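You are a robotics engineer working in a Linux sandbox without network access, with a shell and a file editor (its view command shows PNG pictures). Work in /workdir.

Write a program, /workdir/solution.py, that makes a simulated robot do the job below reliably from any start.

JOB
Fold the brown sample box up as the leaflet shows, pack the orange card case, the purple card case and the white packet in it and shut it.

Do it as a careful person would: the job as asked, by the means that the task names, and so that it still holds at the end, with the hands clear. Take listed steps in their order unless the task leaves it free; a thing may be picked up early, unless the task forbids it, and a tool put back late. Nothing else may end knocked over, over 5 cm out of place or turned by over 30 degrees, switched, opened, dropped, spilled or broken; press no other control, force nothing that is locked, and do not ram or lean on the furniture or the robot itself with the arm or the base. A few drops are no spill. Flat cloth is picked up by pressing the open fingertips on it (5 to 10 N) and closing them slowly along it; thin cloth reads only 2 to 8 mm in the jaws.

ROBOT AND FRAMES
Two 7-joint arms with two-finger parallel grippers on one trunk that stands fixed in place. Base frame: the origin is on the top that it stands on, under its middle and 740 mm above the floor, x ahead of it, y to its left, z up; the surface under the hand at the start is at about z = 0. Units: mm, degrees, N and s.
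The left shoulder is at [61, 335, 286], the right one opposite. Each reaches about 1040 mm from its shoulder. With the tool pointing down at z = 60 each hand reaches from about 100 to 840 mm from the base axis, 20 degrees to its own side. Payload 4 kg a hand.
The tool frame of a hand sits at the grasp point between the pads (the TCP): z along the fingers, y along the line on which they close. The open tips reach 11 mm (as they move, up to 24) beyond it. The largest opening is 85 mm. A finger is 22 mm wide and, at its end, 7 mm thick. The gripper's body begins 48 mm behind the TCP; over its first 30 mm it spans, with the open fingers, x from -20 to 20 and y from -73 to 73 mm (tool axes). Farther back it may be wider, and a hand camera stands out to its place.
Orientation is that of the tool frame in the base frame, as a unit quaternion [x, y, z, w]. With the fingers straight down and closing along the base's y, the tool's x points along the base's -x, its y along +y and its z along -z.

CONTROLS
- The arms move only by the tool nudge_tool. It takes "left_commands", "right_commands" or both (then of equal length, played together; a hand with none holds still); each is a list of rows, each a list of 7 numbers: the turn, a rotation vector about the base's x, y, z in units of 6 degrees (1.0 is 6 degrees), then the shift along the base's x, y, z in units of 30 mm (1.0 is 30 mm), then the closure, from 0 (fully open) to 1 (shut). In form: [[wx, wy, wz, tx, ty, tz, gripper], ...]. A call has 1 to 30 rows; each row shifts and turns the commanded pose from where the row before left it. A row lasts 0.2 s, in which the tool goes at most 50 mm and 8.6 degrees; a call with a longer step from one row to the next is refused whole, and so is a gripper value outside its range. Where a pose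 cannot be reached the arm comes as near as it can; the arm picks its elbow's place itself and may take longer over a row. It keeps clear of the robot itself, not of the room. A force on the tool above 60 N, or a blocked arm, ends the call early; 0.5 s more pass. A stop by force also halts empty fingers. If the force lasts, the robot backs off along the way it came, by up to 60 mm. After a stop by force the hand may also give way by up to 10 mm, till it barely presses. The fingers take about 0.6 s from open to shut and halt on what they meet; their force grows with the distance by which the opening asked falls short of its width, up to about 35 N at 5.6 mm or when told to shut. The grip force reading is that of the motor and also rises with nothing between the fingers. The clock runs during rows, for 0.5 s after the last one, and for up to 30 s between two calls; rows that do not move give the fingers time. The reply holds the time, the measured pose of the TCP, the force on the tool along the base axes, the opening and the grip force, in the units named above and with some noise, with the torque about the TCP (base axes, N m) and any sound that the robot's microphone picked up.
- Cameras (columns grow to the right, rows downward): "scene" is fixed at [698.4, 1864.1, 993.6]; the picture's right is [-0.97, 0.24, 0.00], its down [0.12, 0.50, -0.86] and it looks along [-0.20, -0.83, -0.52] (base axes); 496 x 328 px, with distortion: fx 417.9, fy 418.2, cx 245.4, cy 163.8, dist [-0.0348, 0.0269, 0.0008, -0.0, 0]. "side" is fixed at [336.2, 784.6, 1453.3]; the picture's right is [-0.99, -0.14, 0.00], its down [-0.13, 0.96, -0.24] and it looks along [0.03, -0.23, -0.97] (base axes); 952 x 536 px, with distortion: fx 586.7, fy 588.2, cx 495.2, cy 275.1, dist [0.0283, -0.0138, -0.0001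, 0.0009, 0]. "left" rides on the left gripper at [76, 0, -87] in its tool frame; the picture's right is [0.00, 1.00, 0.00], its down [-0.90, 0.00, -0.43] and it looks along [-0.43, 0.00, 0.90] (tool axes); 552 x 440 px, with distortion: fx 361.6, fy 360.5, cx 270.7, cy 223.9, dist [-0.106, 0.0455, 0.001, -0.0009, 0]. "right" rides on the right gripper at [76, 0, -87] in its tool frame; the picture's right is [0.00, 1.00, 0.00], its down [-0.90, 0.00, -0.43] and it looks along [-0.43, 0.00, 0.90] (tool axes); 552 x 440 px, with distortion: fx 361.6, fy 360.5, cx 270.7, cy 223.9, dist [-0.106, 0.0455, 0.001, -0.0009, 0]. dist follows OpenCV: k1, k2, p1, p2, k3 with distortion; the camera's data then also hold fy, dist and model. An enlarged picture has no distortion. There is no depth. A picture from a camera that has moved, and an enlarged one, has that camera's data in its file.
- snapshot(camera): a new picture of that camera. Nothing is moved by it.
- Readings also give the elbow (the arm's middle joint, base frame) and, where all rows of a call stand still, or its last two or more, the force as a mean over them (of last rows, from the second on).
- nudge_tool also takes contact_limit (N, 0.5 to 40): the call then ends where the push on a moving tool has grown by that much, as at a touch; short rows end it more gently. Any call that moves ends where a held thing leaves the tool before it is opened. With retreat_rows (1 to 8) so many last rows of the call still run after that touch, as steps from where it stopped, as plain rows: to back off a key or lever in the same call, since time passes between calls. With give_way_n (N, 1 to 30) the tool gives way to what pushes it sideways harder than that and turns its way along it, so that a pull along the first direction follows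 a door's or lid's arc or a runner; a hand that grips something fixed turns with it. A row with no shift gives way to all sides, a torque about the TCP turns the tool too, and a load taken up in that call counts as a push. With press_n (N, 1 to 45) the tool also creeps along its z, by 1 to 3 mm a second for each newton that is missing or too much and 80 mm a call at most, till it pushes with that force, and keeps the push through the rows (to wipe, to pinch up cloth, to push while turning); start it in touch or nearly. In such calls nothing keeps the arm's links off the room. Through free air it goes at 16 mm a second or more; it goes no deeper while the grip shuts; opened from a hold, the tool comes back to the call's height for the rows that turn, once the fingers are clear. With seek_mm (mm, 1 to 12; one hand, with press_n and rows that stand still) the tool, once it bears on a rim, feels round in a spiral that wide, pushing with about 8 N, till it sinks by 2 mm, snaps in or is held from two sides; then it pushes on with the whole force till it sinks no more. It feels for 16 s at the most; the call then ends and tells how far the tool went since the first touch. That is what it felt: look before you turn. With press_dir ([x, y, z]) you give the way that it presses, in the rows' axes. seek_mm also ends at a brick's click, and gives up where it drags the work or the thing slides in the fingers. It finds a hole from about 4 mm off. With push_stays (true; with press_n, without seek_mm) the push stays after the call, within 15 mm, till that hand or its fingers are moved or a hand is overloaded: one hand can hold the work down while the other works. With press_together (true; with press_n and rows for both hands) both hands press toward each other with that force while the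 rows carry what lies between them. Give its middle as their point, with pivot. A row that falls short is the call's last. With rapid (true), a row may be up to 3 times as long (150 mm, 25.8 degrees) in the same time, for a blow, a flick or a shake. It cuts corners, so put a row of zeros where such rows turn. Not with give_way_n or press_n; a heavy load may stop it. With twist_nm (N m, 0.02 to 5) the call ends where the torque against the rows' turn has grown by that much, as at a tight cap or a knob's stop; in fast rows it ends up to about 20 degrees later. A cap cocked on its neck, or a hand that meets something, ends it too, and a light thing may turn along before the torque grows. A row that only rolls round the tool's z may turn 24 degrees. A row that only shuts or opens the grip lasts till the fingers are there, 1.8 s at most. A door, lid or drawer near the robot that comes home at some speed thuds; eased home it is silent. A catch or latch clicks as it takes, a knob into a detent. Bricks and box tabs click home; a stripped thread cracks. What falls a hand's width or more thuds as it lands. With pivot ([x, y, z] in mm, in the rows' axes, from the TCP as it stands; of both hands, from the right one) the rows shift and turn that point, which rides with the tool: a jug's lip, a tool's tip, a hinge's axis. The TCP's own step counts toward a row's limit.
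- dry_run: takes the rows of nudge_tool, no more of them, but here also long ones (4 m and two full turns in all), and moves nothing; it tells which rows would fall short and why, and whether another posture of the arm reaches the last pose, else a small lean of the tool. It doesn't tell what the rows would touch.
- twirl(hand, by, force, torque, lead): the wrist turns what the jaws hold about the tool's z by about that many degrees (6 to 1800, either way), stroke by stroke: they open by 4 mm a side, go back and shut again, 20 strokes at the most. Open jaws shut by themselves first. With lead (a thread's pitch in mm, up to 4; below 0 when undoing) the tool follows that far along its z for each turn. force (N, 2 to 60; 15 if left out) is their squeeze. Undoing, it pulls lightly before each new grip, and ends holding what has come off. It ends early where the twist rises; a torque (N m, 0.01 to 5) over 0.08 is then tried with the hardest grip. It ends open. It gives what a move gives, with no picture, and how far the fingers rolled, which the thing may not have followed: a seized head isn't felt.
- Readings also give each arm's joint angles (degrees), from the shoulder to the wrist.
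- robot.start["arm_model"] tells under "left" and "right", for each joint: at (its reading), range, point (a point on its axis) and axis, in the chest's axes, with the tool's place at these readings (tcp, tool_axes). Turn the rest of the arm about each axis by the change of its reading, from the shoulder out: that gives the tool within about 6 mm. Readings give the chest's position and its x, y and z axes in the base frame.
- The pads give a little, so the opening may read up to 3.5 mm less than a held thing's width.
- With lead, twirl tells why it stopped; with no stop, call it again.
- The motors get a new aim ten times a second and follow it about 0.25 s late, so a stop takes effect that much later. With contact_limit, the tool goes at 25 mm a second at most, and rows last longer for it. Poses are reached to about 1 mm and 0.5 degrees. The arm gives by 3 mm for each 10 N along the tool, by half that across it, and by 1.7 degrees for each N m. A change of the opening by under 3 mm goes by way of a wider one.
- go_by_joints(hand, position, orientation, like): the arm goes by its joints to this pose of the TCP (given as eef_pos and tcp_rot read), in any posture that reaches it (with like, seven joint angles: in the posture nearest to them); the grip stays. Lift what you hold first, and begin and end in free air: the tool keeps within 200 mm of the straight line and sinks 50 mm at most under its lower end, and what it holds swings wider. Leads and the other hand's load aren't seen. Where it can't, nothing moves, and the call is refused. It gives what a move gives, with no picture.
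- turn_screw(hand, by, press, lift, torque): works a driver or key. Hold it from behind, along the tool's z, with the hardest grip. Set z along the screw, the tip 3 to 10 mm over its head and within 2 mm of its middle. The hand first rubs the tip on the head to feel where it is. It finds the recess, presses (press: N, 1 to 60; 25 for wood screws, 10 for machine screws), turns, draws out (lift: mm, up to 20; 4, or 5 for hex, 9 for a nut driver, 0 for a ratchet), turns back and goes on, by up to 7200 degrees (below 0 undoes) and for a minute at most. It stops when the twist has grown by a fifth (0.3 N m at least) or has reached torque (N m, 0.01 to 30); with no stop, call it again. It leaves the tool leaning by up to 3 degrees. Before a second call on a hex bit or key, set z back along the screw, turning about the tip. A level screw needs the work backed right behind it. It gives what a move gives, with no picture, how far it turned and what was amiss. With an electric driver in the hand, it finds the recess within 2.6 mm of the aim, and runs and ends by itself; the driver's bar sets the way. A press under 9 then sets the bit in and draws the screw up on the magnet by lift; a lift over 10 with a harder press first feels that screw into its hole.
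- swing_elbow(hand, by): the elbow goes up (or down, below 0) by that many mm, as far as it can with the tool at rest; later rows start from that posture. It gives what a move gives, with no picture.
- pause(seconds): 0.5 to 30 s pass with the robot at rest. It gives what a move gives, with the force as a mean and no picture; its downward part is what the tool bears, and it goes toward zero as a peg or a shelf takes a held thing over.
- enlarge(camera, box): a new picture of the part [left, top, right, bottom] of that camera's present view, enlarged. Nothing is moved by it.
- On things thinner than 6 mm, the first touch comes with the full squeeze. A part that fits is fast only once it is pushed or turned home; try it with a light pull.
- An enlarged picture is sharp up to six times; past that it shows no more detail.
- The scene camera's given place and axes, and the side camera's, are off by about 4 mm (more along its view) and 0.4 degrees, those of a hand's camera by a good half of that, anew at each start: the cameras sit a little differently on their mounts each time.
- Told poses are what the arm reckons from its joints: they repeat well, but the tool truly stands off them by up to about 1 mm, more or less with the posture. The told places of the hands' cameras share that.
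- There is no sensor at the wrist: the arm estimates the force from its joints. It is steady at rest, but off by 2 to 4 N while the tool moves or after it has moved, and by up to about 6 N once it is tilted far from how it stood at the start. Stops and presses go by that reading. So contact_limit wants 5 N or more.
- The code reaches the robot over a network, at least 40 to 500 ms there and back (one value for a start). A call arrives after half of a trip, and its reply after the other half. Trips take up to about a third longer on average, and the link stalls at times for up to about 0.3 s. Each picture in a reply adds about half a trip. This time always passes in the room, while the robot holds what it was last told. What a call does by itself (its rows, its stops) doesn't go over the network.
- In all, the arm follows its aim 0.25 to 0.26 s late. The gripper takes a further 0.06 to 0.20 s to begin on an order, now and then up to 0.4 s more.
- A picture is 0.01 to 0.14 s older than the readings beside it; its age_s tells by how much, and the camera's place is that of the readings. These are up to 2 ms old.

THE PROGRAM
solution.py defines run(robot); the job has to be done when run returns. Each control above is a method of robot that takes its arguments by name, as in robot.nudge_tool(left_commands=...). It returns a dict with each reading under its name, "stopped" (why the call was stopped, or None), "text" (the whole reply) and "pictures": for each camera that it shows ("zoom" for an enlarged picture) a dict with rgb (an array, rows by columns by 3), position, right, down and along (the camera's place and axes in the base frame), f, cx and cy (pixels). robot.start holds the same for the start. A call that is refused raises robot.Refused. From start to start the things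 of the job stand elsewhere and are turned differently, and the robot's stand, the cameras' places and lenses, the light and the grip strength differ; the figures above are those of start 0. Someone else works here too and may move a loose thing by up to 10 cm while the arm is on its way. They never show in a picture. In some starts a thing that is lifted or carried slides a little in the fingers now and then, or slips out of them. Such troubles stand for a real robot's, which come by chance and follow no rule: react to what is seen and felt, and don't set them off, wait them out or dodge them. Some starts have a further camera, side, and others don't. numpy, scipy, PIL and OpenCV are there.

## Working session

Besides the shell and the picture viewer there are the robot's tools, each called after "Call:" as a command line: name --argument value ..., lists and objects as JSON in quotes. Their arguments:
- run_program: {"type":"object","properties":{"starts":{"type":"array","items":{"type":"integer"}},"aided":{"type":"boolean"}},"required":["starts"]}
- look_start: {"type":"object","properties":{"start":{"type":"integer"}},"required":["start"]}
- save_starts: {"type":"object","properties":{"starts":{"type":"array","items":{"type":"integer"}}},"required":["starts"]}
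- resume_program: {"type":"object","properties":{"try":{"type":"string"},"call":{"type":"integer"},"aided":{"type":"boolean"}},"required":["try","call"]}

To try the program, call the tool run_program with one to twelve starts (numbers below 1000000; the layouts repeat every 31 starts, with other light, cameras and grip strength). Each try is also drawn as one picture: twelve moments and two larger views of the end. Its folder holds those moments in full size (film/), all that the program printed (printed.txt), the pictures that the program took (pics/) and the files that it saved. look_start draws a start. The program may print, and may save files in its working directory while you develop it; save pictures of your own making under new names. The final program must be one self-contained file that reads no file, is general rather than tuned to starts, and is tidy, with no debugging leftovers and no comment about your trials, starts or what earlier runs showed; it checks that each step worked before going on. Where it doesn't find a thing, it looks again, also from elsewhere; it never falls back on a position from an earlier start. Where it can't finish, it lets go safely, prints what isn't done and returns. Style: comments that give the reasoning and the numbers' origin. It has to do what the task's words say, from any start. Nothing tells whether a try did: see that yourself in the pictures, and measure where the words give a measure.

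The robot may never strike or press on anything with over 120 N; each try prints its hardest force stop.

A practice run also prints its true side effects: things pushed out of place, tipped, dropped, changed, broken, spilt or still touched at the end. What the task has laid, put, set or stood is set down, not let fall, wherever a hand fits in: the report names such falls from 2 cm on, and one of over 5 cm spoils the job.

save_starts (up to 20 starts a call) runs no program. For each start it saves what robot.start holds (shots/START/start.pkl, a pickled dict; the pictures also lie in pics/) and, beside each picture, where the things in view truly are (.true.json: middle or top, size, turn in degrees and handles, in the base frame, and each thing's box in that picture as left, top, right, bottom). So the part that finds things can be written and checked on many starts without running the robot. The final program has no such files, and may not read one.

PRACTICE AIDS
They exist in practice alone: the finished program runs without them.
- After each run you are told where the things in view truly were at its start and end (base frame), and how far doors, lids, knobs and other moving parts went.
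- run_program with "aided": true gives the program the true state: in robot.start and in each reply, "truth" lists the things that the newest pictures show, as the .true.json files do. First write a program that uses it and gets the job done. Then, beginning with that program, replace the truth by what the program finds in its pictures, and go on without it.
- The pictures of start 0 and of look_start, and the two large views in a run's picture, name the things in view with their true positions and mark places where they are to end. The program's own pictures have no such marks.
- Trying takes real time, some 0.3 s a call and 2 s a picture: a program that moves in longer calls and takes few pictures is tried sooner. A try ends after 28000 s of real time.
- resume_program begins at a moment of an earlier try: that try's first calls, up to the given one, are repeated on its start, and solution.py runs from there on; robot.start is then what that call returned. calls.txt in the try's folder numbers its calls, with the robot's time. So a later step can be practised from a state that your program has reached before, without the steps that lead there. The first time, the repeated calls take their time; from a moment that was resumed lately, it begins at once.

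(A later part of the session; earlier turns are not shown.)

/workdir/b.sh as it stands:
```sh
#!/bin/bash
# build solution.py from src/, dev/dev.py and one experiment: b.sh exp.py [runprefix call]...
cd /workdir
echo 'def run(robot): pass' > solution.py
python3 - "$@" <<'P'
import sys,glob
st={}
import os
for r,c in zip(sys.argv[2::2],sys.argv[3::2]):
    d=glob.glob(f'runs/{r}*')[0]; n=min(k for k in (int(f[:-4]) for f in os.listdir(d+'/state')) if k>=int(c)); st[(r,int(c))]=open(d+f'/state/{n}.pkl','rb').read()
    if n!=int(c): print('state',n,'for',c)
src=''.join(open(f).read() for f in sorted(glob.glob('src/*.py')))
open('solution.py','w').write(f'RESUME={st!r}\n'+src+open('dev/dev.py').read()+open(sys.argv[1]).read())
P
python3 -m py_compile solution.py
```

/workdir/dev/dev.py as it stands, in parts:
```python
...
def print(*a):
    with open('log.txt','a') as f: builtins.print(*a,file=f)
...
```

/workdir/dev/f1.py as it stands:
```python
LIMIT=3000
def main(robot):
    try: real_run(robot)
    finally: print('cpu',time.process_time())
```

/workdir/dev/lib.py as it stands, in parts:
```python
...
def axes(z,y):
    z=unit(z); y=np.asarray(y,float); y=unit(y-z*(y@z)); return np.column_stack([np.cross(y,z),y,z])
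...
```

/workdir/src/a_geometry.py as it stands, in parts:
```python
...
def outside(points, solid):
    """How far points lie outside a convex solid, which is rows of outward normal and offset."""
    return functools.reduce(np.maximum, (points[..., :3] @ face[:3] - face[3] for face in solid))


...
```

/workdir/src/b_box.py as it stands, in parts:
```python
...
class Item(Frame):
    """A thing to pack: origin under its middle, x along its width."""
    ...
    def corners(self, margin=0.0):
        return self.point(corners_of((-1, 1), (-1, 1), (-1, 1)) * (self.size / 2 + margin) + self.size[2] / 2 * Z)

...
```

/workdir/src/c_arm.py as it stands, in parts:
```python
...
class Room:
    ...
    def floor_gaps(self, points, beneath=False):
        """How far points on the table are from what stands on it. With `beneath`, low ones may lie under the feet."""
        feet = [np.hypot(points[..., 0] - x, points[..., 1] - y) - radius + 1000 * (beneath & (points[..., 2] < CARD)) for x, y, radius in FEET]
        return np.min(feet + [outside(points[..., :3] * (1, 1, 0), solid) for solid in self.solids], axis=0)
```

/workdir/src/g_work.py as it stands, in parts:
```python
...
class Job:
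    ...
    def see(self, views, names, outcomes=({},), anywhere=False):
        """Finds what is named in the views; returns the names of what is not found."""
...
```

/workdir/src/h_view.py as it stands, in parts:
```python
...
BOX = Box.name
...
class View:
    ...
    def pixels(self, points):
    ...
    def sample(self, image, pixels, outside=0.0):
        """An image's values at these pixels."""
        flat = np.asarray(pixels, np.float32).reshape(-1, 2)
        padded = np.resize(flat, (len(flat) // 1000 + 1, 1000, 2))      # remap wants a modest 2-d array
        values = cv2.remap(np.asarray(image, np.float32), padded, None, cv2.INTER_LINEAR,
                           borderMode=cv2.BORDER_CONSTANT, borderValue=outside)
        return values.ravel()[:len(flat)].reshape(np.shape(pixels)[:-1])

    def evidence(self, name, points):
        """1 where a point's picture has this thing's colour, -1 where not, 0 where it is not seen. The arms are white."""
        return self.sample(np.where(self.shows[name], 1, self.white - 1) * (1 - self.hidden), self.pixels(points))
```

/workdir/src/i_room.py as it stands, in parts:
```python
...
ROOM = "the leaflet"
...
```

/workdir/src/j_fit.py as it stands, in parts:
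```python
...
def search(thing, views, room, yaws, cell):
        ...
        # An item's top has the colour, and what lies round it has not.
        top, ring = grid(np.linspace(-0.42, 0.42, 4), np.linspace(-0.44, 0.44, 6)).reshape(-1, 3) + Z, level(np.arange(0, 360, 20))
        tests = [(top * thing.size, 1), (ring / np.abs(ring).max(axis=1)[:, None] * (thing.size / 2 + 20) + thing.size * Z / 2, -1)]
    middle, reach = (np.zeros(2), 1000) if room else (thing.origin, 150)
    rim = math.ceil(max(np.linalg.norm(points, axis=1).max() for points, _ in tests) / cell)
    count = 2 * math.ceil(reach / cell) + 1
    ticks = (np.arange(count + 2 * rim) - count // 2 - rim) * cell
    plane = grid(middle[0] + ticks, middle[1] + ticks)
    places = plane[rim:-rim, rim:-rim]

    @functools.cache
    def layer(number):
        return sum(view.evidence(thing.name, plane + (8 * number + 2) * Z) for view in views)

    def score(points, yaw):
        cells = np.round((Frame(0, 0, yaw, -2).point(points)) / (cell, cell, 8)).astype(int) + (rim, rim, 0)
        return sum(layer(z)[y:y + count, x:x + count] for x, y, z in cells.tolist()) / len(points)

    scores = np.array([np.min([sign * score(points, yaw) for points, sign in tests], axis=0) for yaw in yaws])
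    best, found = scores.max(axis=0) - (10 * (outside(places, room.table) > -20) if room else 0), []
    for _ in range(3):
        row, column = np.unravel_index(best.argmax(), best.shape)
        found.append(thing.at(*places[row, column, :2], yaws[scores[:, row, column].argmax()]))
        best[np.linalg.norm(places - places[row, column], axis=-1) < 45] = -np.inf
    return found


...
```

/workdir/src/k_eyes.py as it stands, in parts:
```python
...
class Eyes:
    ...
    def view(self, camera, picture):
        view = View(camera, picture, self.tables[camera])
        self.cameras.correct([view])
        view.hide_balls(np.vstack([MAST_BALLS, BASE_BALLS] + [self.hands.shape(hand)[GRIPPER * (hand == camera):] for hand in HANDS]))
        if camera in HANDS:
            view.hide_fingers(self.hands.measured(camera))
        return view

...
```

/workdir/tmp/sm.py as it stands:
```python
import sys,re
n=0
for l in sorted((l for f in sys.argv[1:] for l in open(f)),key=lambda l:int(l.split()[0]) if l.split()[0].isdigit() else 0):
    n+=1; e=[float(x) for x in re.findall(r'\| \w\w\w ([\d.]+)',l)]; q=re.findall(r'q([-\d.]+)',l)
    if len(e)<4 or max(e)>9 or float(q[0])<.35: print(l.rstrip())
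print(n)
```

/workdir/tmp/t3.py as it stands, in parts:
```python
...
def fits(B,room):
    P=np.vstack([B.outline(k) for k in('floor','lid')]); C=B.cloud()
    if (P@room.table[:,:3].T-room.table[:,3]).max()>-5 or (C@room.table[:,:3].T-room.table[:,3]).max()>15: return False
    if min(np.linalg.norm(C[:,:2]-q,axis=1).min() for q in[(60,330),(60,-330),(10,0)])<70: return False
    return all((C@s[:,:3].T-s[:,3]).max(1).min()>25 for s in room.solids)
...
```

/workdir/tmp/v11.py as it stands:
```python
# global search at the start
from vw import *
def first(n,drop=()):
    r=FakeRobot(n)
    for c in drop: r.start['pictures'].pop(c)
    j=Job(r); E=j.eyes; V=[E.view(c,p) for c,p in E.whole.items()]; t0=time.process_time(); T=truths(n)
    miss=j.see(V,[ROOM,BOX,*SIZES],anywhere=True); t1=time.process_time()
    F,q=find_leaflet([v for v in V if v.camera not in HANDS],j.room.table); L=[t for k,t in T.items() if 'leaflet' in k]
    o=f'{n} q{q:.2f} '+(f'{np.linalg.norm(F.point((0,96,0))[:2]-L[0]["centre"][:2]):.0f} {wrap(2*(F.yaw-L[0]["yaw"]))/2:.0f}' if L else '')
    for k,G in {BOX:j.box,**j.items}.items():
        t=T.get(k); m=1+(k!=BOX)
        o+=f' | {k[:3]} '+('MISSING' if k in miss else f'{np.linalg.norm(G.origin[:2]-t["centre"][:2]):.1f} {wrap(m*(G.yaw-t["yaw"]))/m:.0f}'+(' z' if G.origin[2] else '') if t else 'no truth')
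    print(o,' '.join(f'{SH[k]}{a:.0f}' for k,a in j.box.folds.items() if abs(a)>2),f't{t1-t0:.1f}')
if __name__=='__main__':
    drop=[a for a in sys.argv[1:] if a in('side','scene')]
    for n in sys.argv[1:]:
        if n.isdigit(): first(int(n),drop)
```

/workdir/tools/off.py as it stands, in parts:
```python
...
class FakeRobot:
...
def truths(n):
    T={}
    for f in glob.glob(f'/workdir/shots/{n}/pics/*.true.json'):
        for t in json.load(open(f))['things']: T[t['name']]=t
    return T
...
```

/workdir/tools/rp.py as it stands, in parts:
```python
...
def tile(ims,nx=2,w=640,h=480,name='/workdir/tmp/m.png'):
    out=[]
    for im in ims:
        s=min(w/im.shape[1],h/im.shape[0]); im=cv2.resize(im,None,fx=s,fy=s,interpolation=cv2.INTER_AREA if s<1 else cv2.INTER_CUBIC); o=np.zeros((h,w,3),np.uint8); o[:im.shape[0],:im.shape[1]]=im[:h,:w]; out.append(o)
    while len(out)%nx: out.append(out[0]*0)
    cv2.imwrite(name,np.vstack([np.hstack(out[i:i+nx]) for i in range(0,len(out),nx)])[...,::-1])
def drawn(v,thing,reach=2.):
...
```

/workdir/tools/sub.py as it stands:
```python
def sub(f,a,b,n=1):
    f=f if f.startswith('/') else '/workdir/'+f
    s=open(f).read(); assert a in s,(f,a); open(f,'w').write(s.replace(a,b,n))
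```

```bash
cd /workdir/tmp; cat > v18.py <<'E'
import sys; sys.path.insert(0,'/workdir/tools')
from vw import *
from rp import drawn,tile
ims=[]
for a in sys.argv[1:]:
    n=int(a.rstrip('s')); k='white packet'; r=FakeRobot(n)
    if a[-1]=='s': r.start['pictures'].pop('side')
    j=Job(r); E=j.eyes; V=[E.view(c,p) for c,p in E.whole.items()]; t=truths(n)[k]; x=Item(k,*t['centre'][:2],t['yaw'])
    j.see(V,[ROOM,BOX],anywhere=True); fits=[]; _f=E.fit
    def fit(t,s,v): r=_f(t,s,v); fits.append((r,v)); return r
    E.fit=fit; j.see(V,[k],anywhere=True); E.fit(x,[3,3,3],fits[0][1]); x=j.items[k]
    print(a,'got',x.origin.round(),[(r.thing.origin[:2].round().tolist(),f'{r.support.matched.sum():.0f}/{r.support.asked.sum():.0f}') for r,_ in fits])
    for v in (fits[0][1]+fits[0][1])[:4]:
        px=v.pixels(x.corners(70)); lo=np.clip(px.min(0),0,v.size-30).astype(int); hi=np.clip(px.max(0),30,v.size).astype(int)
        ims.append(drawn(v,x)[lo[1]:max(hi[1],lo[1]+30),lo[0]:max(hi[0],lo[0]+30)])
tile(ims,4,280,200)
E
timeout 100 python3 v18.py 5 38s 46s 36s
```

```text
5 got [  2. -24.   0.] [([199.0, -509.0], '17/29'), ([2.0, -24.0], '14/19'), ([-222.0, -328.0], '11/13'), ([197.0, -523.0], '29/31')]
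38s got [ 776. -455.    0.] [([776.0, -455.0], '24/34'), ([814.0, -436.0], '9/32'), ([872.0, -358.0], '9/32'), ([299.0, 54.0], '0/0')]
46s got [611. 259.   0.] [([617.0, 312.0], '31/55'), ([611.0, 259.0], '18/25'), ([-202.0, -168.0], '1/1'), ([618.0, 295.0], '42/44')]
36s got [ 199. -510.    0.] [([199.0, -510.0], '24/31'), ([15.0, -23.0], '8/10'), ([-208.0, 96.0], '1/1'), ([197.0, -523.0], '30/32')]
```

View /workdir/tmp/m.png

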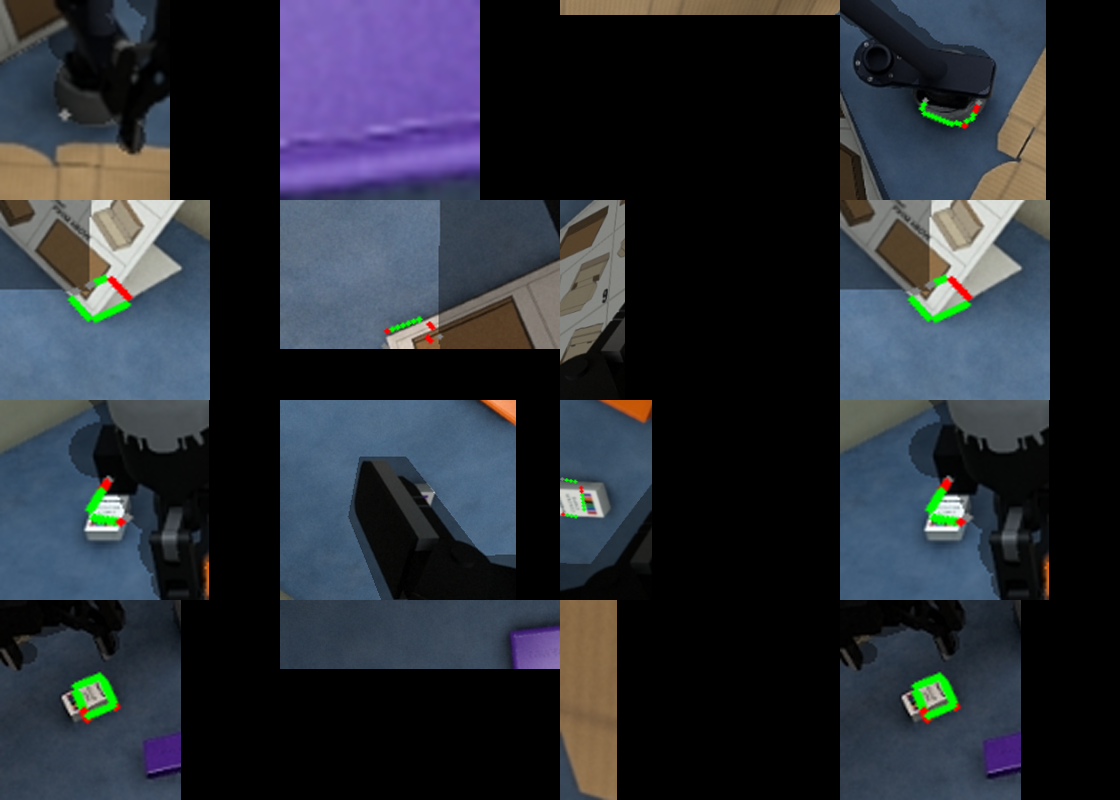

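```bash
cd /workdir && python3 - <<'P'
import sys; sys.path.insert(0,'tools')
from sub import *
sub('src/h_view.py','''    def evidence(self, name, points):
        """1 where a point's picture has this thing's colour, -1 where not, 0 where it is not seen. The arms are white."""
        return self.sample(np.where(self.shows[name], 1, self.white - 1) * (1 - self.hidden), self.pixels(points))
''','''    def evidence(self, name):
        """A picture that is 1 on this thing's colour and on print within it, 0 on what is hidden or white like the arms, else -1."""
        width = 2 * round(6 * self.focus[0] * max(-self.axes[2, 2], 0.3) / self.position[2]) + 1       # 12 mm on the table
        own = cv2.morphologyEx(self.shows[name].astype(np.uint8), cv2.MORPH_CLOSE, np.ones((width, width), np.uint8))
        return np.where(own, 1, self.white - 1) * (1 - self.hidden)
''')
sub('src/j_fit.py','''    places = plane[rim:-rim, rim:-rim]
''','''    places, evidence = plane[rim:-rim, rim:-rim], [view.evidence(thing.name) for view in views]
''')
sub('src/j_fit.py','''sum(view.evidence(thing.name, plane + (8 * number + 2) * Z) for view in views)''','''sum(view.sample(image, view.pixels(plane + (8 * number + 2) * Z)) for view, image in zip(views, evidence))''')
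sub('src/j_fit.py','''(10 * (outside(places, room.table) > -20) if room else 0), []''','''(10 * (np.minimum(-outside(places, room.table), room.floor_gaps(places)) < 20) if room else 0), []''')
P
cd tmp; (timeout 300 python3 v11.py $(seq 0 24) > o3.txt 2>&1;timeout 300 python3 v11.py side $(seq 0 24) > o1.txt 2>&1 ) & cd /workdir/tmp;  timeout 300 python3 v11.py $(seq 25 50) > o4.txt 2>&1; timeout 300 python3 v11.py side $(seq 25 50) > o2.txt 2>&1; wait;  python3 sm.py o3.txt o4.txt; python3 sm.py o1.txt o2.txt
```

```text
28 q0.32  | bro 2.1 0 | ora 1.8 1 | pur 1.5 0 | whi 1.6 0  t2.0
49 q0.63  | bro 11.3 -0 | ora 1.1 1 | pur 1.3 -0 | whi 8.6 -0  t1.7
51
7 q0.56 13 1 | bro 2.2 -0 | ora MISSING | pur 3.9 3 | whi 1.5 -0  t1.2
13 q0.33  | bro 1.1 -0 | ora 4.6 0 | pur 1.1 0 | whi 6.1 15 z  t1.2
16 q0.74  | bro 1.6 0 | ora 2.6 -1 | pur 3.1 1 | whi MISSING  t1.3
21 q0.78  | bro 2.3 0 | ora 1.7 -0 | pur MISSING | whi MISSING  t1.5
38 q0.58  | bro 1.2 0 | ora MISSING | pur MISSING | whi 697.5 58  t1.4
40 q0.67  | bro 3.0 -0 | ora 3.4 0 | pur MISSING | whi 3.9 -0  t1.3
43 q0.51  | bro MISSING | ora 24.6 1 | pur 25.7 -0 | whi 32.0 1  t1.2
46 q0.53 22 3 | bro 3.5 1 | ora 1.1 -1 | pur 1.4 0 | whi MISSING  t1.2
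49 q0.56  | bro 12.5 0 | ora 2.4 0 | pur MISSING | whi 8.5 -1  t1.2
50 q0.89 20 0 | bro 1.5 -0 | ora 2.2 1 | pur 1.3 -1 | whi MISSING  t1.4
51
```

```bash
cd /workdir && ./b.sh dev/f1.py
```

```text
(no output)
```

Call:
run_program --starts '[0,6,7,12,13,25]' --aided true

```text
start 0: the program ran to its end; ended at 643 s after 477 calls; force stops 0; side effects: none; picture: runs/084_start0/film.png
truly, at the start (base frame, mm): brown sample box middle [246.0, 448.0, 2.0], turned -115.0 degrees; orange card case middle [462.0, 703.0, 9.0], turned 139.0 degrees; brown sample box inside top [247.0, 447.0, 3.0], turned -115.0 degrees; purple card case middle [647.0, 402.0, 9.0], turned -30.0 degrees; white packet middle [598.0, 247.0, 10.0], turned -86.0 degrees; leaflet middle [349.0, -71.0, 133.0], turned -148.0 degrees; brown sample box left lid wing middle [471.0, 492.0, 2.0], turned to 0.0 degrees (shut 90.0, open 0.0); brown sample box lid middle [412.0, 371.0, 2.0], turned to -0.0 degrees (shut 90.0, open 0.0); brown sample box left back ear middle [391.0, 540.0, 2.0], turned to 0.0 degrees (shut 90.0, open 0.0); brown sample box back wall middle [331.0, 409.0, 2.0], turned to -0.0 degrees (shut 90.0, open 0.0); brown sample box lid flap middle [489.0, 336.0, 2.0], turned to 0.0 degrees (shut 90.0, open 0.0); brown sample box left side middle [306.0, 579.0, 2.0], turned to 0.0 degrees (shut 90.0, open 0.0); brown sample box right lid wing middle [358.0, 248.0, 2.0], turned to 0.0 degrees (shut 90.0, open 0.0); brown sample box right back ear middle [270.0, 278.0, 2.0], turned to 0.0 degrees (shut 90.0, open 0.0); brown sample box left front ear middle [218.0, 619.0, 2.0], turned to -0.0 degrees (shut 90.0, open 0.0); brown sample box front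 wall middle [160.0, 488.0, 2.0], turned to -0.0 degrees (shut 90.0, open 0.0)
truly, at the end (base frame, mm): brown sample box middle [431.0, 265.0, 2.0], turned 113.0 degrees; orange card case middle [453.0, 205.0, 12.0], turned 112.0 degrees; brown sample box inside top [429.0, 265.0, 3.0], turned 113.0 degrees; purple card case middle [405.0, 322.0, 12.0], turned 113.0 degrees; white packet middle [427.0, 262.0, 13.0], turned -68.0 degrees; brown sample box wall top middle [494.0, 291.0, 47.0], turned to 85.0 degrees (shut 90.0, open 0.0); brown sample box lid flap middle [487.0, 288.0, 28.0], turned to 85.2 degrees (shut 90.0, open 0.0); brown sample box inner wall middle [491.0, 290.0, 25.0], turned to 95.5 degrees (shut 90.0, open 0.0); brown sample box front wall middle [497.0, 293.0, 24.0], turned to 89.4 degrees (shut 90.0, open 0.0); brown sample box lid middle [424.0, 262.0, 47.0], turned to 92.8 degrees (shut 90.0, open 0.0); brown sample box back wall middle [364.0, 237.0, 24.0], turned to 87.2 degrees (shut 90.0, open 0.0); brown sample box left front ear middle [530.0, 205.0, 24.0], turned to 89.6 degrees (shut 90.0, open 0.0); brown sample box right front ear middle [458.0, 378.0, 24.0], turned to 89.6 degrees (shut 90.0, open 0.0); brown sample box right back ear middle [331.0, 328.0, 24.0], turned to 89.4 degrees (shut 90.0, open 0.0); brown sample box left back ear middle [405.0, 150.0, 24.0], turned to 89.4 degrees (shut 90.0, open 0.0); brown sample box left lid wing middle [472.0, 155.0, 30.0], turned to 87.9 degrees (shut 90.0, open 0.0)
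truly, parts that move: brown sample box left lid wing turns from 90 (shut) to 0 (open) degrees: 0 at the start, 0 to 88 on the way, 87.9 at the end; brown sample box lid turns from 90 (shut) to 0 (open) degrees: -0 at the start, -0.1 to 92.8 on the way, 92.8 at the end; brown sample box left back ear turns from 90 (shut) to 0 (open) degrees: 0 at the start, -35.7 to 136.1 on the way, 89.4 at the end; brown sample box back wall turns from 90 (shut) to 0 (open) degrees: -0 at the start, -0.7 to 90.6 on the way, 87.2 at the end; brown sample box lid flap turns from 90 (shut) to 0 (open) degrees: 0 at the start, 0 to 102.3 on the way, 85.2 at the end; brown sample box left side turns from 90 (shut) to 0 (open) degrees: 0 at the start, 0 to 149.3 on the way, 88.8 at the end; brown sample box right lid wing turns from 90 (shut) to 0 (open) degrees: 0 at the start, 0 to 87.9 on the way, 87.8 at the end; brown sample box right back ear turns from 90 (shut) to 0 (open) degrees: 0 at the start, -36.4 to 135.4 on the way, 89.4 at the end

start 6: the program ran to its end; ended at 675 s after 543 calls; force stops 0; side effects: none; picture: runs/084_start6/film.png
truly, at the start (base frame, mm): brown sample box middle [264.0, 451.0, 2.0], turned -153.0 degrees; orange card case middle [592.0, 567.0, 9.0], turned 63.0 degrees; brown sample box inside top [264.0, 450.0, 3.0], turned -153.0 degrees; purple card case middle [768.0, 249.0, 9.0], turned 47.0 degrees; white packet middle [628.0, 430.0, 10.0], turned -18.0 degrees; leaflet middle [433.0, -26.0, 133.0], turned -135.0 degrees; brown sample box left front ear middle [347.0, 604.0, 2.0], turned to -0.0 degrees (shut 90.0, open 0.0); brown sample box left side middle [392.0, 518.0, 2.0], turned to 0.0 degrees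 (shut 90.0, open 0.0); brown sample box left back ear middle [435.0, 435.0, 2.0], turned to 0.0 degrees (shut 90.0, open 0.0); brown sample box lid flap middle [387.0, 214.0, 2.0], turned to 0.0 degrees (shut 90.0, open 0.0); brown sample box front wall middle [220.0, 535.0, 2.0], turned to -0.0 degrees (shut 90.0, open 0.0); brown sample box wall top middle [208.0, 558.0, 2.0], turned to -0.0 degrees (shut 90.0, open 0.0); brown sample box inner wall middle [197.0, 580.0, 2.0], turned to -0.0 degrees (shut 90.0, open 0.0); brown sample box left lid wing middle [468.0, 348.0, 2.0], turned to 0.0 degrees (shut 90.0, open 0.0); brown sample box back wall middle [307.0, 368.0, 2.0], turned to -0.0 degrees (shut 90.0, open 0.0); brown sample box right lid wing middle [231.0, 224.0, 2.0], turned to 0.0 degrees (shut 90.0, open 0.0)
truly, at the end (base frame, mm): brown sample box middle [337.0, 343.0, 2.0], turned 143.0 degrees; brown sample box inside top [336.0, 341.0, 3.0], turned 143.0 degrees; purple card case middle [285.0, 379.0, 12.0], turned -36.0 degrees; white packet middle [332.0, 338.0, 13.0], turned 143.0 degrees; brown sample box wall top middle [378.0, 398.0, 47.0], turned to 87.3 degrees (shut 90.0, open 0.0); brown sample box lid flap middle [373.0, 391.0, 28.0], turned to 85.1 degrees (shut 90.0, open 0.0); brown sample box inner wall middle [376.0, 395.0, 25.0], turned to 93.2 degrees (shut 90.0, open 0.0); brown sample box lid middle [332.0, 337.0, 46.0], turned to 92.9 degrees (shut 90.0, open 0.0); brown sample box front wall middle [380.0, 400.0, 24.0], turned to 89.4 degrees (shut 90.0, open 0.0); brown sample box back wall middle [293.0, 285.0, 24.0], turned to 87.1 degrees (shut 90.0, open 0.0); brown sample box right front ear middle [303.0, 453.0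, 24.0], turned to 89.6 degrees (shut 90.0, open 0.0); brown sample box left front ear middle [452.0, 342.0, 24.0], turned to 89.6 degrees (shut 90.0, open 0.0); brown sample box right back ear middle [218.0, 346.0, 24.0], turned to 89.3 degrees (shut 90.0, open 0.0); brown sample box left back ear middle [373.0, 230.0, 24.0], turned to 89.3 degrees (shut 90.0, open 0.0); brown sample box right lid wing middle [240.0, 410.0, 30.0], turned to 87.7 degrees (shut 90.0, open 0.0); brown sample box left lid wing middle [428.0, 269.0, 30.0], turned to 87.6 degrees (shut 90.0, open 0.0)
truly, parts that move: brown sample box left front ear turns from 90 (shut) to 0 (open) degrees: -0 at the start, -34.5 to 145.5 on the way, 89.6 at the end; brown sample box left side turns from 90 (shut) to 0 (open) degrees: 0 at the start, 0 to 130.7 on the way, 89.6 at the end; brown sample box left back ear turns from 90 (shut) to 0 (open) degrees: 0 at the start, -34.6 to 148.5 on the way, 89.3 at the end; brown sample box lid flap turns from 90 (shut) to 0 (open) degrees: 0 at the start, 0 to 98.9 on the way, 85.1 at the end; brown sample box front wall turns from 90 (shut) to 0 (open) degrees: -0 at the start, -0 to 90.6 on the way, 89.4 at the end; brown sample box wall top turns from 90 (shut) to 0 (open) degrees: -0 at the start, -0 to 87.3 on the way, 87.3 at the end; brown sample box inner wall turns from 90 (shut) to 0 (open) degrees: -0 at the start, -0 to 107 on the way, 93.2 at the end; brown sample box left lid wing turns from 90 (shut) to 0 (open) degrees: 0 at the start, 0 to 88.3 on the way, 87.6 at the end

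start 7: the program ran to its end; ended at 687 s after 463 calls; force stops 0; side effects: none; picture: runs/084_start7/film.png
truly, at the start (base frame, mm): brown sample box middle [259.0, -411.0, 2.0], turned -54.0 degrees; orange card case middle [107.0, -51.0, 9.0], turned -44.0 degrees; brown sample box inside top [261.0, -410.0, 3.0], turned -54.0 degrees; purple card case middle [166.0, -138.0, 9.0], turned -13.0 degrees; white packet middle [299.0, 54.0, 10.0], turned -118.0 degrees; brown sample box right back ear middle [420.0, -472.0, 2.0], turned to 0.0 degrees (shut 90.0, open 0.0); brown sample box right side middle [344.0, -528.0, 2.0], turned to 0.0 degrees (shut 90.0, open 0.0); brown sample box right lid wing middle [489.0, -410.0, 2.0], turned to 0.0 degrees (shut 90.0, open 0.0); brown sample box left lid wing middle [331.0, -193.0, 2.0], turned to 0.0 degrees (shut 90.0, open 0.0); brown sample box right front ear middle [266.0, -584.0, 2.0], turned to -0.0 degrees (shut 90.0, open 0.0); brown sample box back wall middle [336.0, -356.0, 2.0], turned to -0.0 degrees (shut 90.0, open 0.0); brown sample box left back ear middle [250.0, -239.0, 2.0], turned to 0.0 degrees (shut 90.0, open 0.0); brown sample box lid flap middle [476.0, -253.0, 2.0], turned to 0.0 degrees (shut 90.0, open 0.0); brown sample box lid middle [408.0, -303.0, 2.0], turned to -0.0 degrees (shut 90.0, open 0.0); brown sample box front wall middle [183.0, -466.0, 2.0], turned to -0.0 degrees (shut 90.0, open 0.0); leaflet middle [720.0, -263.0, 133.0], turned -55.0 degrees
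truly, at the end (base frame, mm): brown sample box middle [355.0, -149.0, 2.0], turned 77.0 degrees; orange card case middle [336.0, -210.0, 12.0], turned -103.0 degrees; brown sample box inside top [353.0, -149.0, 3.0], turned 77.0 degrees; purple card case middle [138.0, 287.0, 9.0], turned -2.0 degrees; white packet middle [585.0, -546.0, 10.0], turned 163.0 degrees; brown sample box right lid wing middle [205.0, 6.0, 41.0], turned to 88.0 degrees (shut 90.0, open 0.0); brown sample box right back ear middle [307.0, -39.0, 24.0], turned to 83.0 degrees (shut 90.0, open 0.0); brown sample box right side middle [382.0, -30.0, 24.0], turned to 89.0 degrees (shut 90.0, open 0.0); brown sample box lid flap middle [107.0, -92.0, 53.0], turned to 52.6 degrees (shut 90.0, open 0.0); brown sample box lid middle [178.0, -109.0, 24.0], turned to 0.0 degrees (shut 90.0, open 0.0); brown sample box back wall middle [263.0, -128.0, 6.0], turned to 11.5 degrees (shut 90.0, open 0.0)
truly, parts that move: brown sample box right back ear turns from 90 (shut) to 0 (open) degrees: 0 at the start, -33.3 to 148.3 on the way, 83 at the end; brown sample box right side turns from 90 (shut) to 0 (open) degrees: 0 at the start, 0 to 147.9 on the way, 89 at the end; brown sample box right lid wing turns from 90 (shut) to 0 (open) degrees: 0 at the start, 0 to 88.1 on the way, 88 at the end; brown sample box left lid wing turns from 90 (shut) to 0 (open) degrees: 0 at the start, 0 to 88.5 on the way, 88.4 at the end; brown sample box right front ear turns from 90 (shut) to 0 (open) degrees: -0 at the start, -33.2 to 141 on the way, 89.6 at the end; brown sample box back wall turns from 90 (shut) to 0 (open) degrees: -0 at the start, -0.7 to 11.5 on the way, 11.5 at the end; brown sample box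 left back ear turns from 90 (shut) to 0 (open) degrees: 0 at the start, -36.6 to 149.1 on the way, 83.4 at the end; brown sample box lid flap turns from 90 (shut) to 0 (open) degrees: 0 at the start, 0 to 61.5 on the way, 52.6 at the end

start 12: the program ran to its end; ended at 708 s after 541 calls; force stops 0; side effects: none; picture: runs/084_start12/film.png
truly, at the start (base frame, mm): brown sample box middle [131.0, 122.0, 2.0], turned 124.0 degrees; orange card case middle [273.0, -137.0, 9.0], turned -88.0 degrees; brown sample box inside top [130.0, 121.0, 3.0], turned 124.0 degrees; purple card case middle [234.0, -395.0, 9.0], turned -13.0 degrees; white packet middle [32.0, -211.0, 10.0], turned -155.0 degrees; brown sample box left front ear middle [292.0, 56.0, 2.0], turned to -0.0 degrees (shut 90.0, open 0.0); brown sample box left side middle [212.0, 2.0, 2.0], turned to 0.0 degrees (shut 90.0, open 0.0); brown sample box inner wall middle [252.0, 203.0, 2.0], turned to -0.0 degrees (shut 90.0, open 0.0); brown sample box wall top middle [231.0, 189.0, 2.0], turned to -0.0 degrees (shut 90.0, open 0.0); brown sample box front wall middle [210.0, 175.0, 2.0], turned to -0.0 degrees (shut 90.0, open 0.0); brown sample box left back ear middle [134.0, -49.0, 2.0], turned to 0.0 degrees (shut 90.0, open 0.0)
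truly, at the end (base frame, mm): brown sample box middle [226.0, -20.0, 2.0], turned -132.0 degrees; orange card case middle [270.0, 25.0, 12.0], turned 47.0 degrees; brown sample box inside top [227.0, -21.0, 3.0], turned -132.0 degrees; purple card case middle [185.0, -68.0, 12.0], turned 48.0 degrees; white packet middle [230.0, -25.0, 13.0], turned -132.0 degrees; brown sample box wall top middle [175.0, 26.0, 47.0], turned to 85.9 degrees (shut 90.0, open 0.0); brown sample box lid flap middle [181.0, 21.0, 28.0], turned to 85.2 degrees (shut 90.0, open 0.0); brown sample box inner wall middle [178.0, 24.0, 25.0], turned to 94.6 degrees (shut 90.0, open 0.0); brown sample box front wall middle [173.0, 28.0, 24.0], turned to 89.4 degrees (shut 90.0, open 0.0); brown sample box lid middle [231.0, -25.0, 47.0], turned to 92.8 degrees (shut 90.0, open 0.0); brown sample box back wall middle [280.0, -69.0, 24.0], turned to 87.2 degrees (shut 90.0, open 0.0); brown sample box right front ear middle [113.0, -44.0, 24.0], turned to 89.6 degrees (shut 90.0, open 0.0); brown sample box left front ear middle [238.0, 95.0, 24.0], turned to 89.6 degrees (shut 90.0, open 0.0); brown sample box right back ear middle [212.0, -138.0, 24.0], turned to 89.5 degrees (shut 90.0, open 0.0); brown sample box left back ear middle [341.0, 6.0, 24.0], turned to 89.5 degrees (shut 90.0, open 0.0); brown sample box right lid wing middle [151.0, -110.0, 30.0], turned to 87.5 degrees (shut 90.0, open 0.0)
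truly, parts that move: brown sample box left front ear turns from 90 (shut) to 0 (open) degrees: -0 at the start, -33.9 to 142.3 on the way, 89.6 at the end; brown sample box left side turns from 90 (shut) to 0 (open) degrees: 0 at the start, 0 to 147.9 on the way, 88.7 at the end; brown sample box inner wall turns from 90 (shut) to 0 (open) degrees: -0 at the start, -0 to 107.3 on the way, 94.6 at the end; brown sample box wall top turns from 90 (shut) to 0 (open) degrees: -0 at the start, -0 to 87.4 on the way, 85.9 at the end; brown sample box front wall turns from 90 (shut) to 0 (open) degrees: -0 at the start, -0 to 90.6 on the way, 89.4 at the end; brown sample box left back ear turns from 90 (shut) to 0 (open) degrees: 0 at the start, -34 to 137.9 on the way, 89.5 at the end; brown sample box back wall turns from 90 (shut) to 0 (open) degrees: -0 at the start, -0.6 to 90.5 on the way, 87.2 at the end; brown sample box right side turns from 90 (shut) to 0 (open) degrees: 0 at the start, 0 to 147 on the way, 89.1 at the end

start 13: the program ran to its end; ended at 814 s after 491 calls; force stops 1, the hardest at 68 N; side effects: none; picture: runs/084_start13/film.png
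truly, at the start (base frame, mm): brown sample box middle [274.0, -120.0, 2.0], turned 156.0 degrees; orange card case middle [515.0, -406.0, 9.0], turned 158.0 degrees; brown sample box inside top [273.0, -121.0, 3.0], turned 156.0 degrees; purple card case middle [398.0, -512.0, 9.0], turned 135.0 degrees; white packet middle [194.0, -367.0, 13.0], turned -66.0 degrees; brown sample box inner wall middle [334.0, 13.0, 2.0], turned to -0.0 degrees (shut 90.0, open 0.0); brown sample box wall top middle [323.0, -10.0, 2.0], turned to -0.0 degrees (shut 90.0, open 0.0); brown sample box front wall middle [313.0, -34.0, 2.0], turned to -0.0 degrees (shut 90.0, open 0.0); brown sample box left front ear middle [445.0, -91.0, 2.0], turned to 0.0 degrees (shut 90.0, open 0.0); brown sample box left side middle [405.0, -179.0, 2.0], turned to 0.0 degrees (shut 90.0, open 0.0); brown sample box left lid wing middle [319.0, -345.0, 2.0], turned to 0.0 degrees (shut 90.0, open 0.0); brown sample box right front ear middle [183.0, 28.0, 2.0], turned to -0.0 degrees (shut 90.0, open 0.0); brown sample box right side middle [143.0, -60.0, 2.0], turned to 0.0 degrees (shut 90.0, open 0.0); brown sample box left back ear middle [366.0, -264.0, 2.0], turned to 0.0 degrees (shut 90.0, open 0.0); brown sample box back wall middle [235.0, -206.0, 2.0], turned to -0.0 degrees (shut 90.0, open 0.0); brown sample box lid flap middle [163.0, -364.0, 2.0], turned to -0.0 degrees (shut 90.0, open 0.0)
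truly, at the end (base frame, mm): brown sample box middle [450.0, -231.0, 2.0], turned 49.0 degrees; orange card case middle [494.0, -184.0, 12.0], turned -131.0 degrees; brown sample box inside top [449.0, -229.0, 3.0], turned 49.0 degrees; purple card case middle [411.0, -280.0, 12.0], turned 49.0 degrees; white packet middle [446.0, -228.0, 13.0], turned 49.0 degrees; brown sample box lid flap middle [507.0, -279.0, 63.0], turned to 22.7 degrees (shut 90.0, open 0.0); brown sample box wall top middle [502.0, -275.0, 47.0], turned to 89.0 degrees (shut 90.0, open 0.0); brown sample box lid middle [444.0, -225.0, 57.0], turned to 84.5 degrees (shut 90.0, open 0.0); brown sample box inner wall middle [499.0, -273.0, 25.0], turned to 90.1 degrees (shut 90.0, open 0.0); brown sample box front wall middle [505.0, -278.0, 24.0], turned to 89.4 degrees (shut 90.0, open 0.0); brown sample box back wall middle [395.0, -183.0, 24.0], turned to 86.3 degrees (shut 90.0, open 0.0); brown sample box right front ear middle [563.0, -206.0, 23.0], turned to 89.6 degrees (shut 90.0, open 0.0); brown sample box left front ear middle [441.0, -345.0, 23.0], turned to 89.6 degrees (shut 90.0, open 0.0); brown sample box left back ear middle [336.0, -258.0, 23.0], turned to 89.4 degrees (shut 90.0, open 0.0); brown sample box right lid wing middle [525.0, -140.0, 41.0], turned to 88.7 degrees (shut 90.0, open 0.0); brown sample box right back ear middle [461.0, -114.0, 23.0], turned to 89.4 degrees (shut 90.0, open 0.0)
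truly, parts that move: brown sample box inner wall turns from 90 (shut) to 0 (open) degrees: -0 at the start, -0 to 107.3 on the way, 90.1 at the end; brown sample box wall top turns from 90 (shut) to 0 (open) degrees: -0 at the start, -0 to 89.1 on the way, 89 at the end; brown sample box front wall turns from 90 (shut) to 0 (open) degrees: -0 at the start, -0 to 90.7 on the way, 89.4 at the end; brown sample box left front ear turns from 90 (shut) to 0 (open) degrees: 0 at the start, -26.2 to 106.9 on the way, 89.6 at the end; brown sample box left side turns from 90 (shut) to 0 (open) degrees: 0 at the start, 0 to 146.5 on the way, 88.8 at the end; brown sample box left lid wing turns from 90 (shut) to 0 (open) degrees: 0 at the start, 0 to 89.7 on the way, 88.6 at the end; brown sample box right front ear turns from 90 (shut) to 0 (open) degrees: -0 at the start, -33.8 to 139.3 on the way, 89.6 at the end; brown sample box right side turns from 90 (shut) to 0 (open) degrees: 0 at the start, 0 to 146.9 on the way, 91.4 at the end

start 25: the program ran to its end; ended at 869 s after 597 calls; force stops 0; side effects: none; picture: runs/084_start25/film.png
truly, at the start (base frame, mm): brown sample box middle [281.0, 428.0, 2.0], turned -152.0 degrees; orange card case middle [521.0, 689.0, 9.0], turned -35.0 degrees; brown sample box inside top [282.0, 427.0, 3.0], turned -152.0 degrees; purple card case middle [520.0, 530.0, 9.0], turned 105.0 degrees; white packet middle [614.0, 587.0, 10.0], turned 68.0 degrees; leaflet middle [444.0, -26.0, 133.0], turned -139.0 degrees; brown sample box left side middle [408.0, 497.0, 2.0], turned to 0.0 degrees (shut 90.0, open 0.0); brown sample box left back ear middle [452.0, 414.0, 2.0], turned to 0.0 degrees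 (shut 90.0, open 0.0); brown sample box left front ear middle [362.0, 582.0, 2.0], turned to -0.0 degrees (shut 90.0, open 0.0); brown sample box back wall middle [326.0, 345.0, 2.0], turned to -0.0 degrees (shut 90.0, open 0.0); brown sample box left lid wing middle [487.0, 328.0, 2.0], turned to 0.0 degrees (shut 90.0, open 0.0); brown sample box front wall middle [237.0, 512.0, 2.0], turned to -0.0 degrees (shut 90.0, open 0.0); brown sample box wall top middle [224.0, 534.0, 2.0], turned to -0.0 degrees (shut 90.0, open 0.0); brown sample box lid flap middle [408.0, 192.0, 2.0], turned to 0.0 degrees (shut 90.0, open 0.0); brown sample box inner wall middle [213.0, 557.0, 2.0], turned to -0.0 degrees (shut 90.0, open 0.0); brown sample box lid middle [368.0, 267.0, 2.0], turned to -0.0 degrees (shut 90.0, open 0.0)
truly, at the end (base frame, mm): brown sample box middle [333.0, 339.0, 2.0], turned 143.0 degrees; orange card case middle [383.0, 301.0, 12.0], turned 143.0 degrees; brown sample box inside top [332.0, 338.0, 3.0], turned 143.0 degrees; purple card case middle [282.0, 376.0, 12.0], turned -38.0 degrees; white packet middle [329.0, 335.0, 13.0], turned 143.0 degrees; brown sample box wall top middle [374.0, 394.0, 47.0], turned to 86.6 degrees (shut 90.0, open 0.0); brown sample box lid flap middle [370.0, 388.0, 28.0], turned to 84.9 degrees (shut 90.0, open 0.0); brown sample box inner wall middle [372.0, 391.0, 25.0], turned to 93.9 degrees (shut 90.0, open 0.0); brown sample box front wall middle [376.0, 396.0, 24.0], turned to 89.4 degrees (shut 90.0, open 0.0); brown sample box lid middle [329.0, 333.0, 46.0], turned to 93.1 degrees (shut 90.0, open 0.0); brown sample box back wall middle [290.0, 281.0, 24.0], turned to 87.2 degrees (shut 90.0,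 open 0.0); brown sample box right front ear middle [300.0, 450.0, 24.0], turned to 89.6 degrees (shut 90.0, open 0.0); brown sample box left front ear middle [449.0, 338.0, 24.0], turned to 89.6 degrees (shut 90.0, open 0.0); brown sample box right back ear middle [215.0, 342.0, 24.0], turned to 89.3 degrees (shut 90.0, open 0.0); brown sample box left back ear middle [369.0, 226.0, 24.0], turned to 89.3 degrees (shut 90.0, open 0.0); brown sample box right lid wing middle [236.0, 406.0, 29.0], turned to 87.7 degrees (shut 90.0, open 0.0)
truly, parts that move: brown sample box left side turns from 90 (shut) to 0 (open) degrees: 0 at the start, 0 to 146.4 on the way, 88.8 at the end; brown sample box left back ear turns from 90 (shut) to 0 (open) degrees: 0 at the start, -34.5 to 134.7 on the way, 89.3 at the end; brown sample box left front ear turns from 90 (shut) to 0 (open) degrees: -0 at the start, -34.4 to 134.4 on the way, 89.6 at the end; brown sample box back wall turns from 90 (shut) to 0 (open) degrees: -0 at the start, -0.9 to 90.5 on the way, 87.2 at the end; brown sample box left lid wing turns from 90 (shut) to 0 (open) degrees: 0 at the start, 0 to 88.4 on the way, 87.9 at the end; brown sample box front wall turns from 90 (shut) to 0 (open) degrees: -0 at the start, -0.1 to 90.6 on the way, 89.4 at the end; brown sample box wall top turns from 90 (shut) to 0 (open) degrees: -0 at the start, -0 to 87 on the way, 86.6 at the end; brown sample box lid flap turns from 90 (shut) to 0 (open) degrees: 0 at the start, 0 to 98.5 on the way, 84.9 at the end
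```

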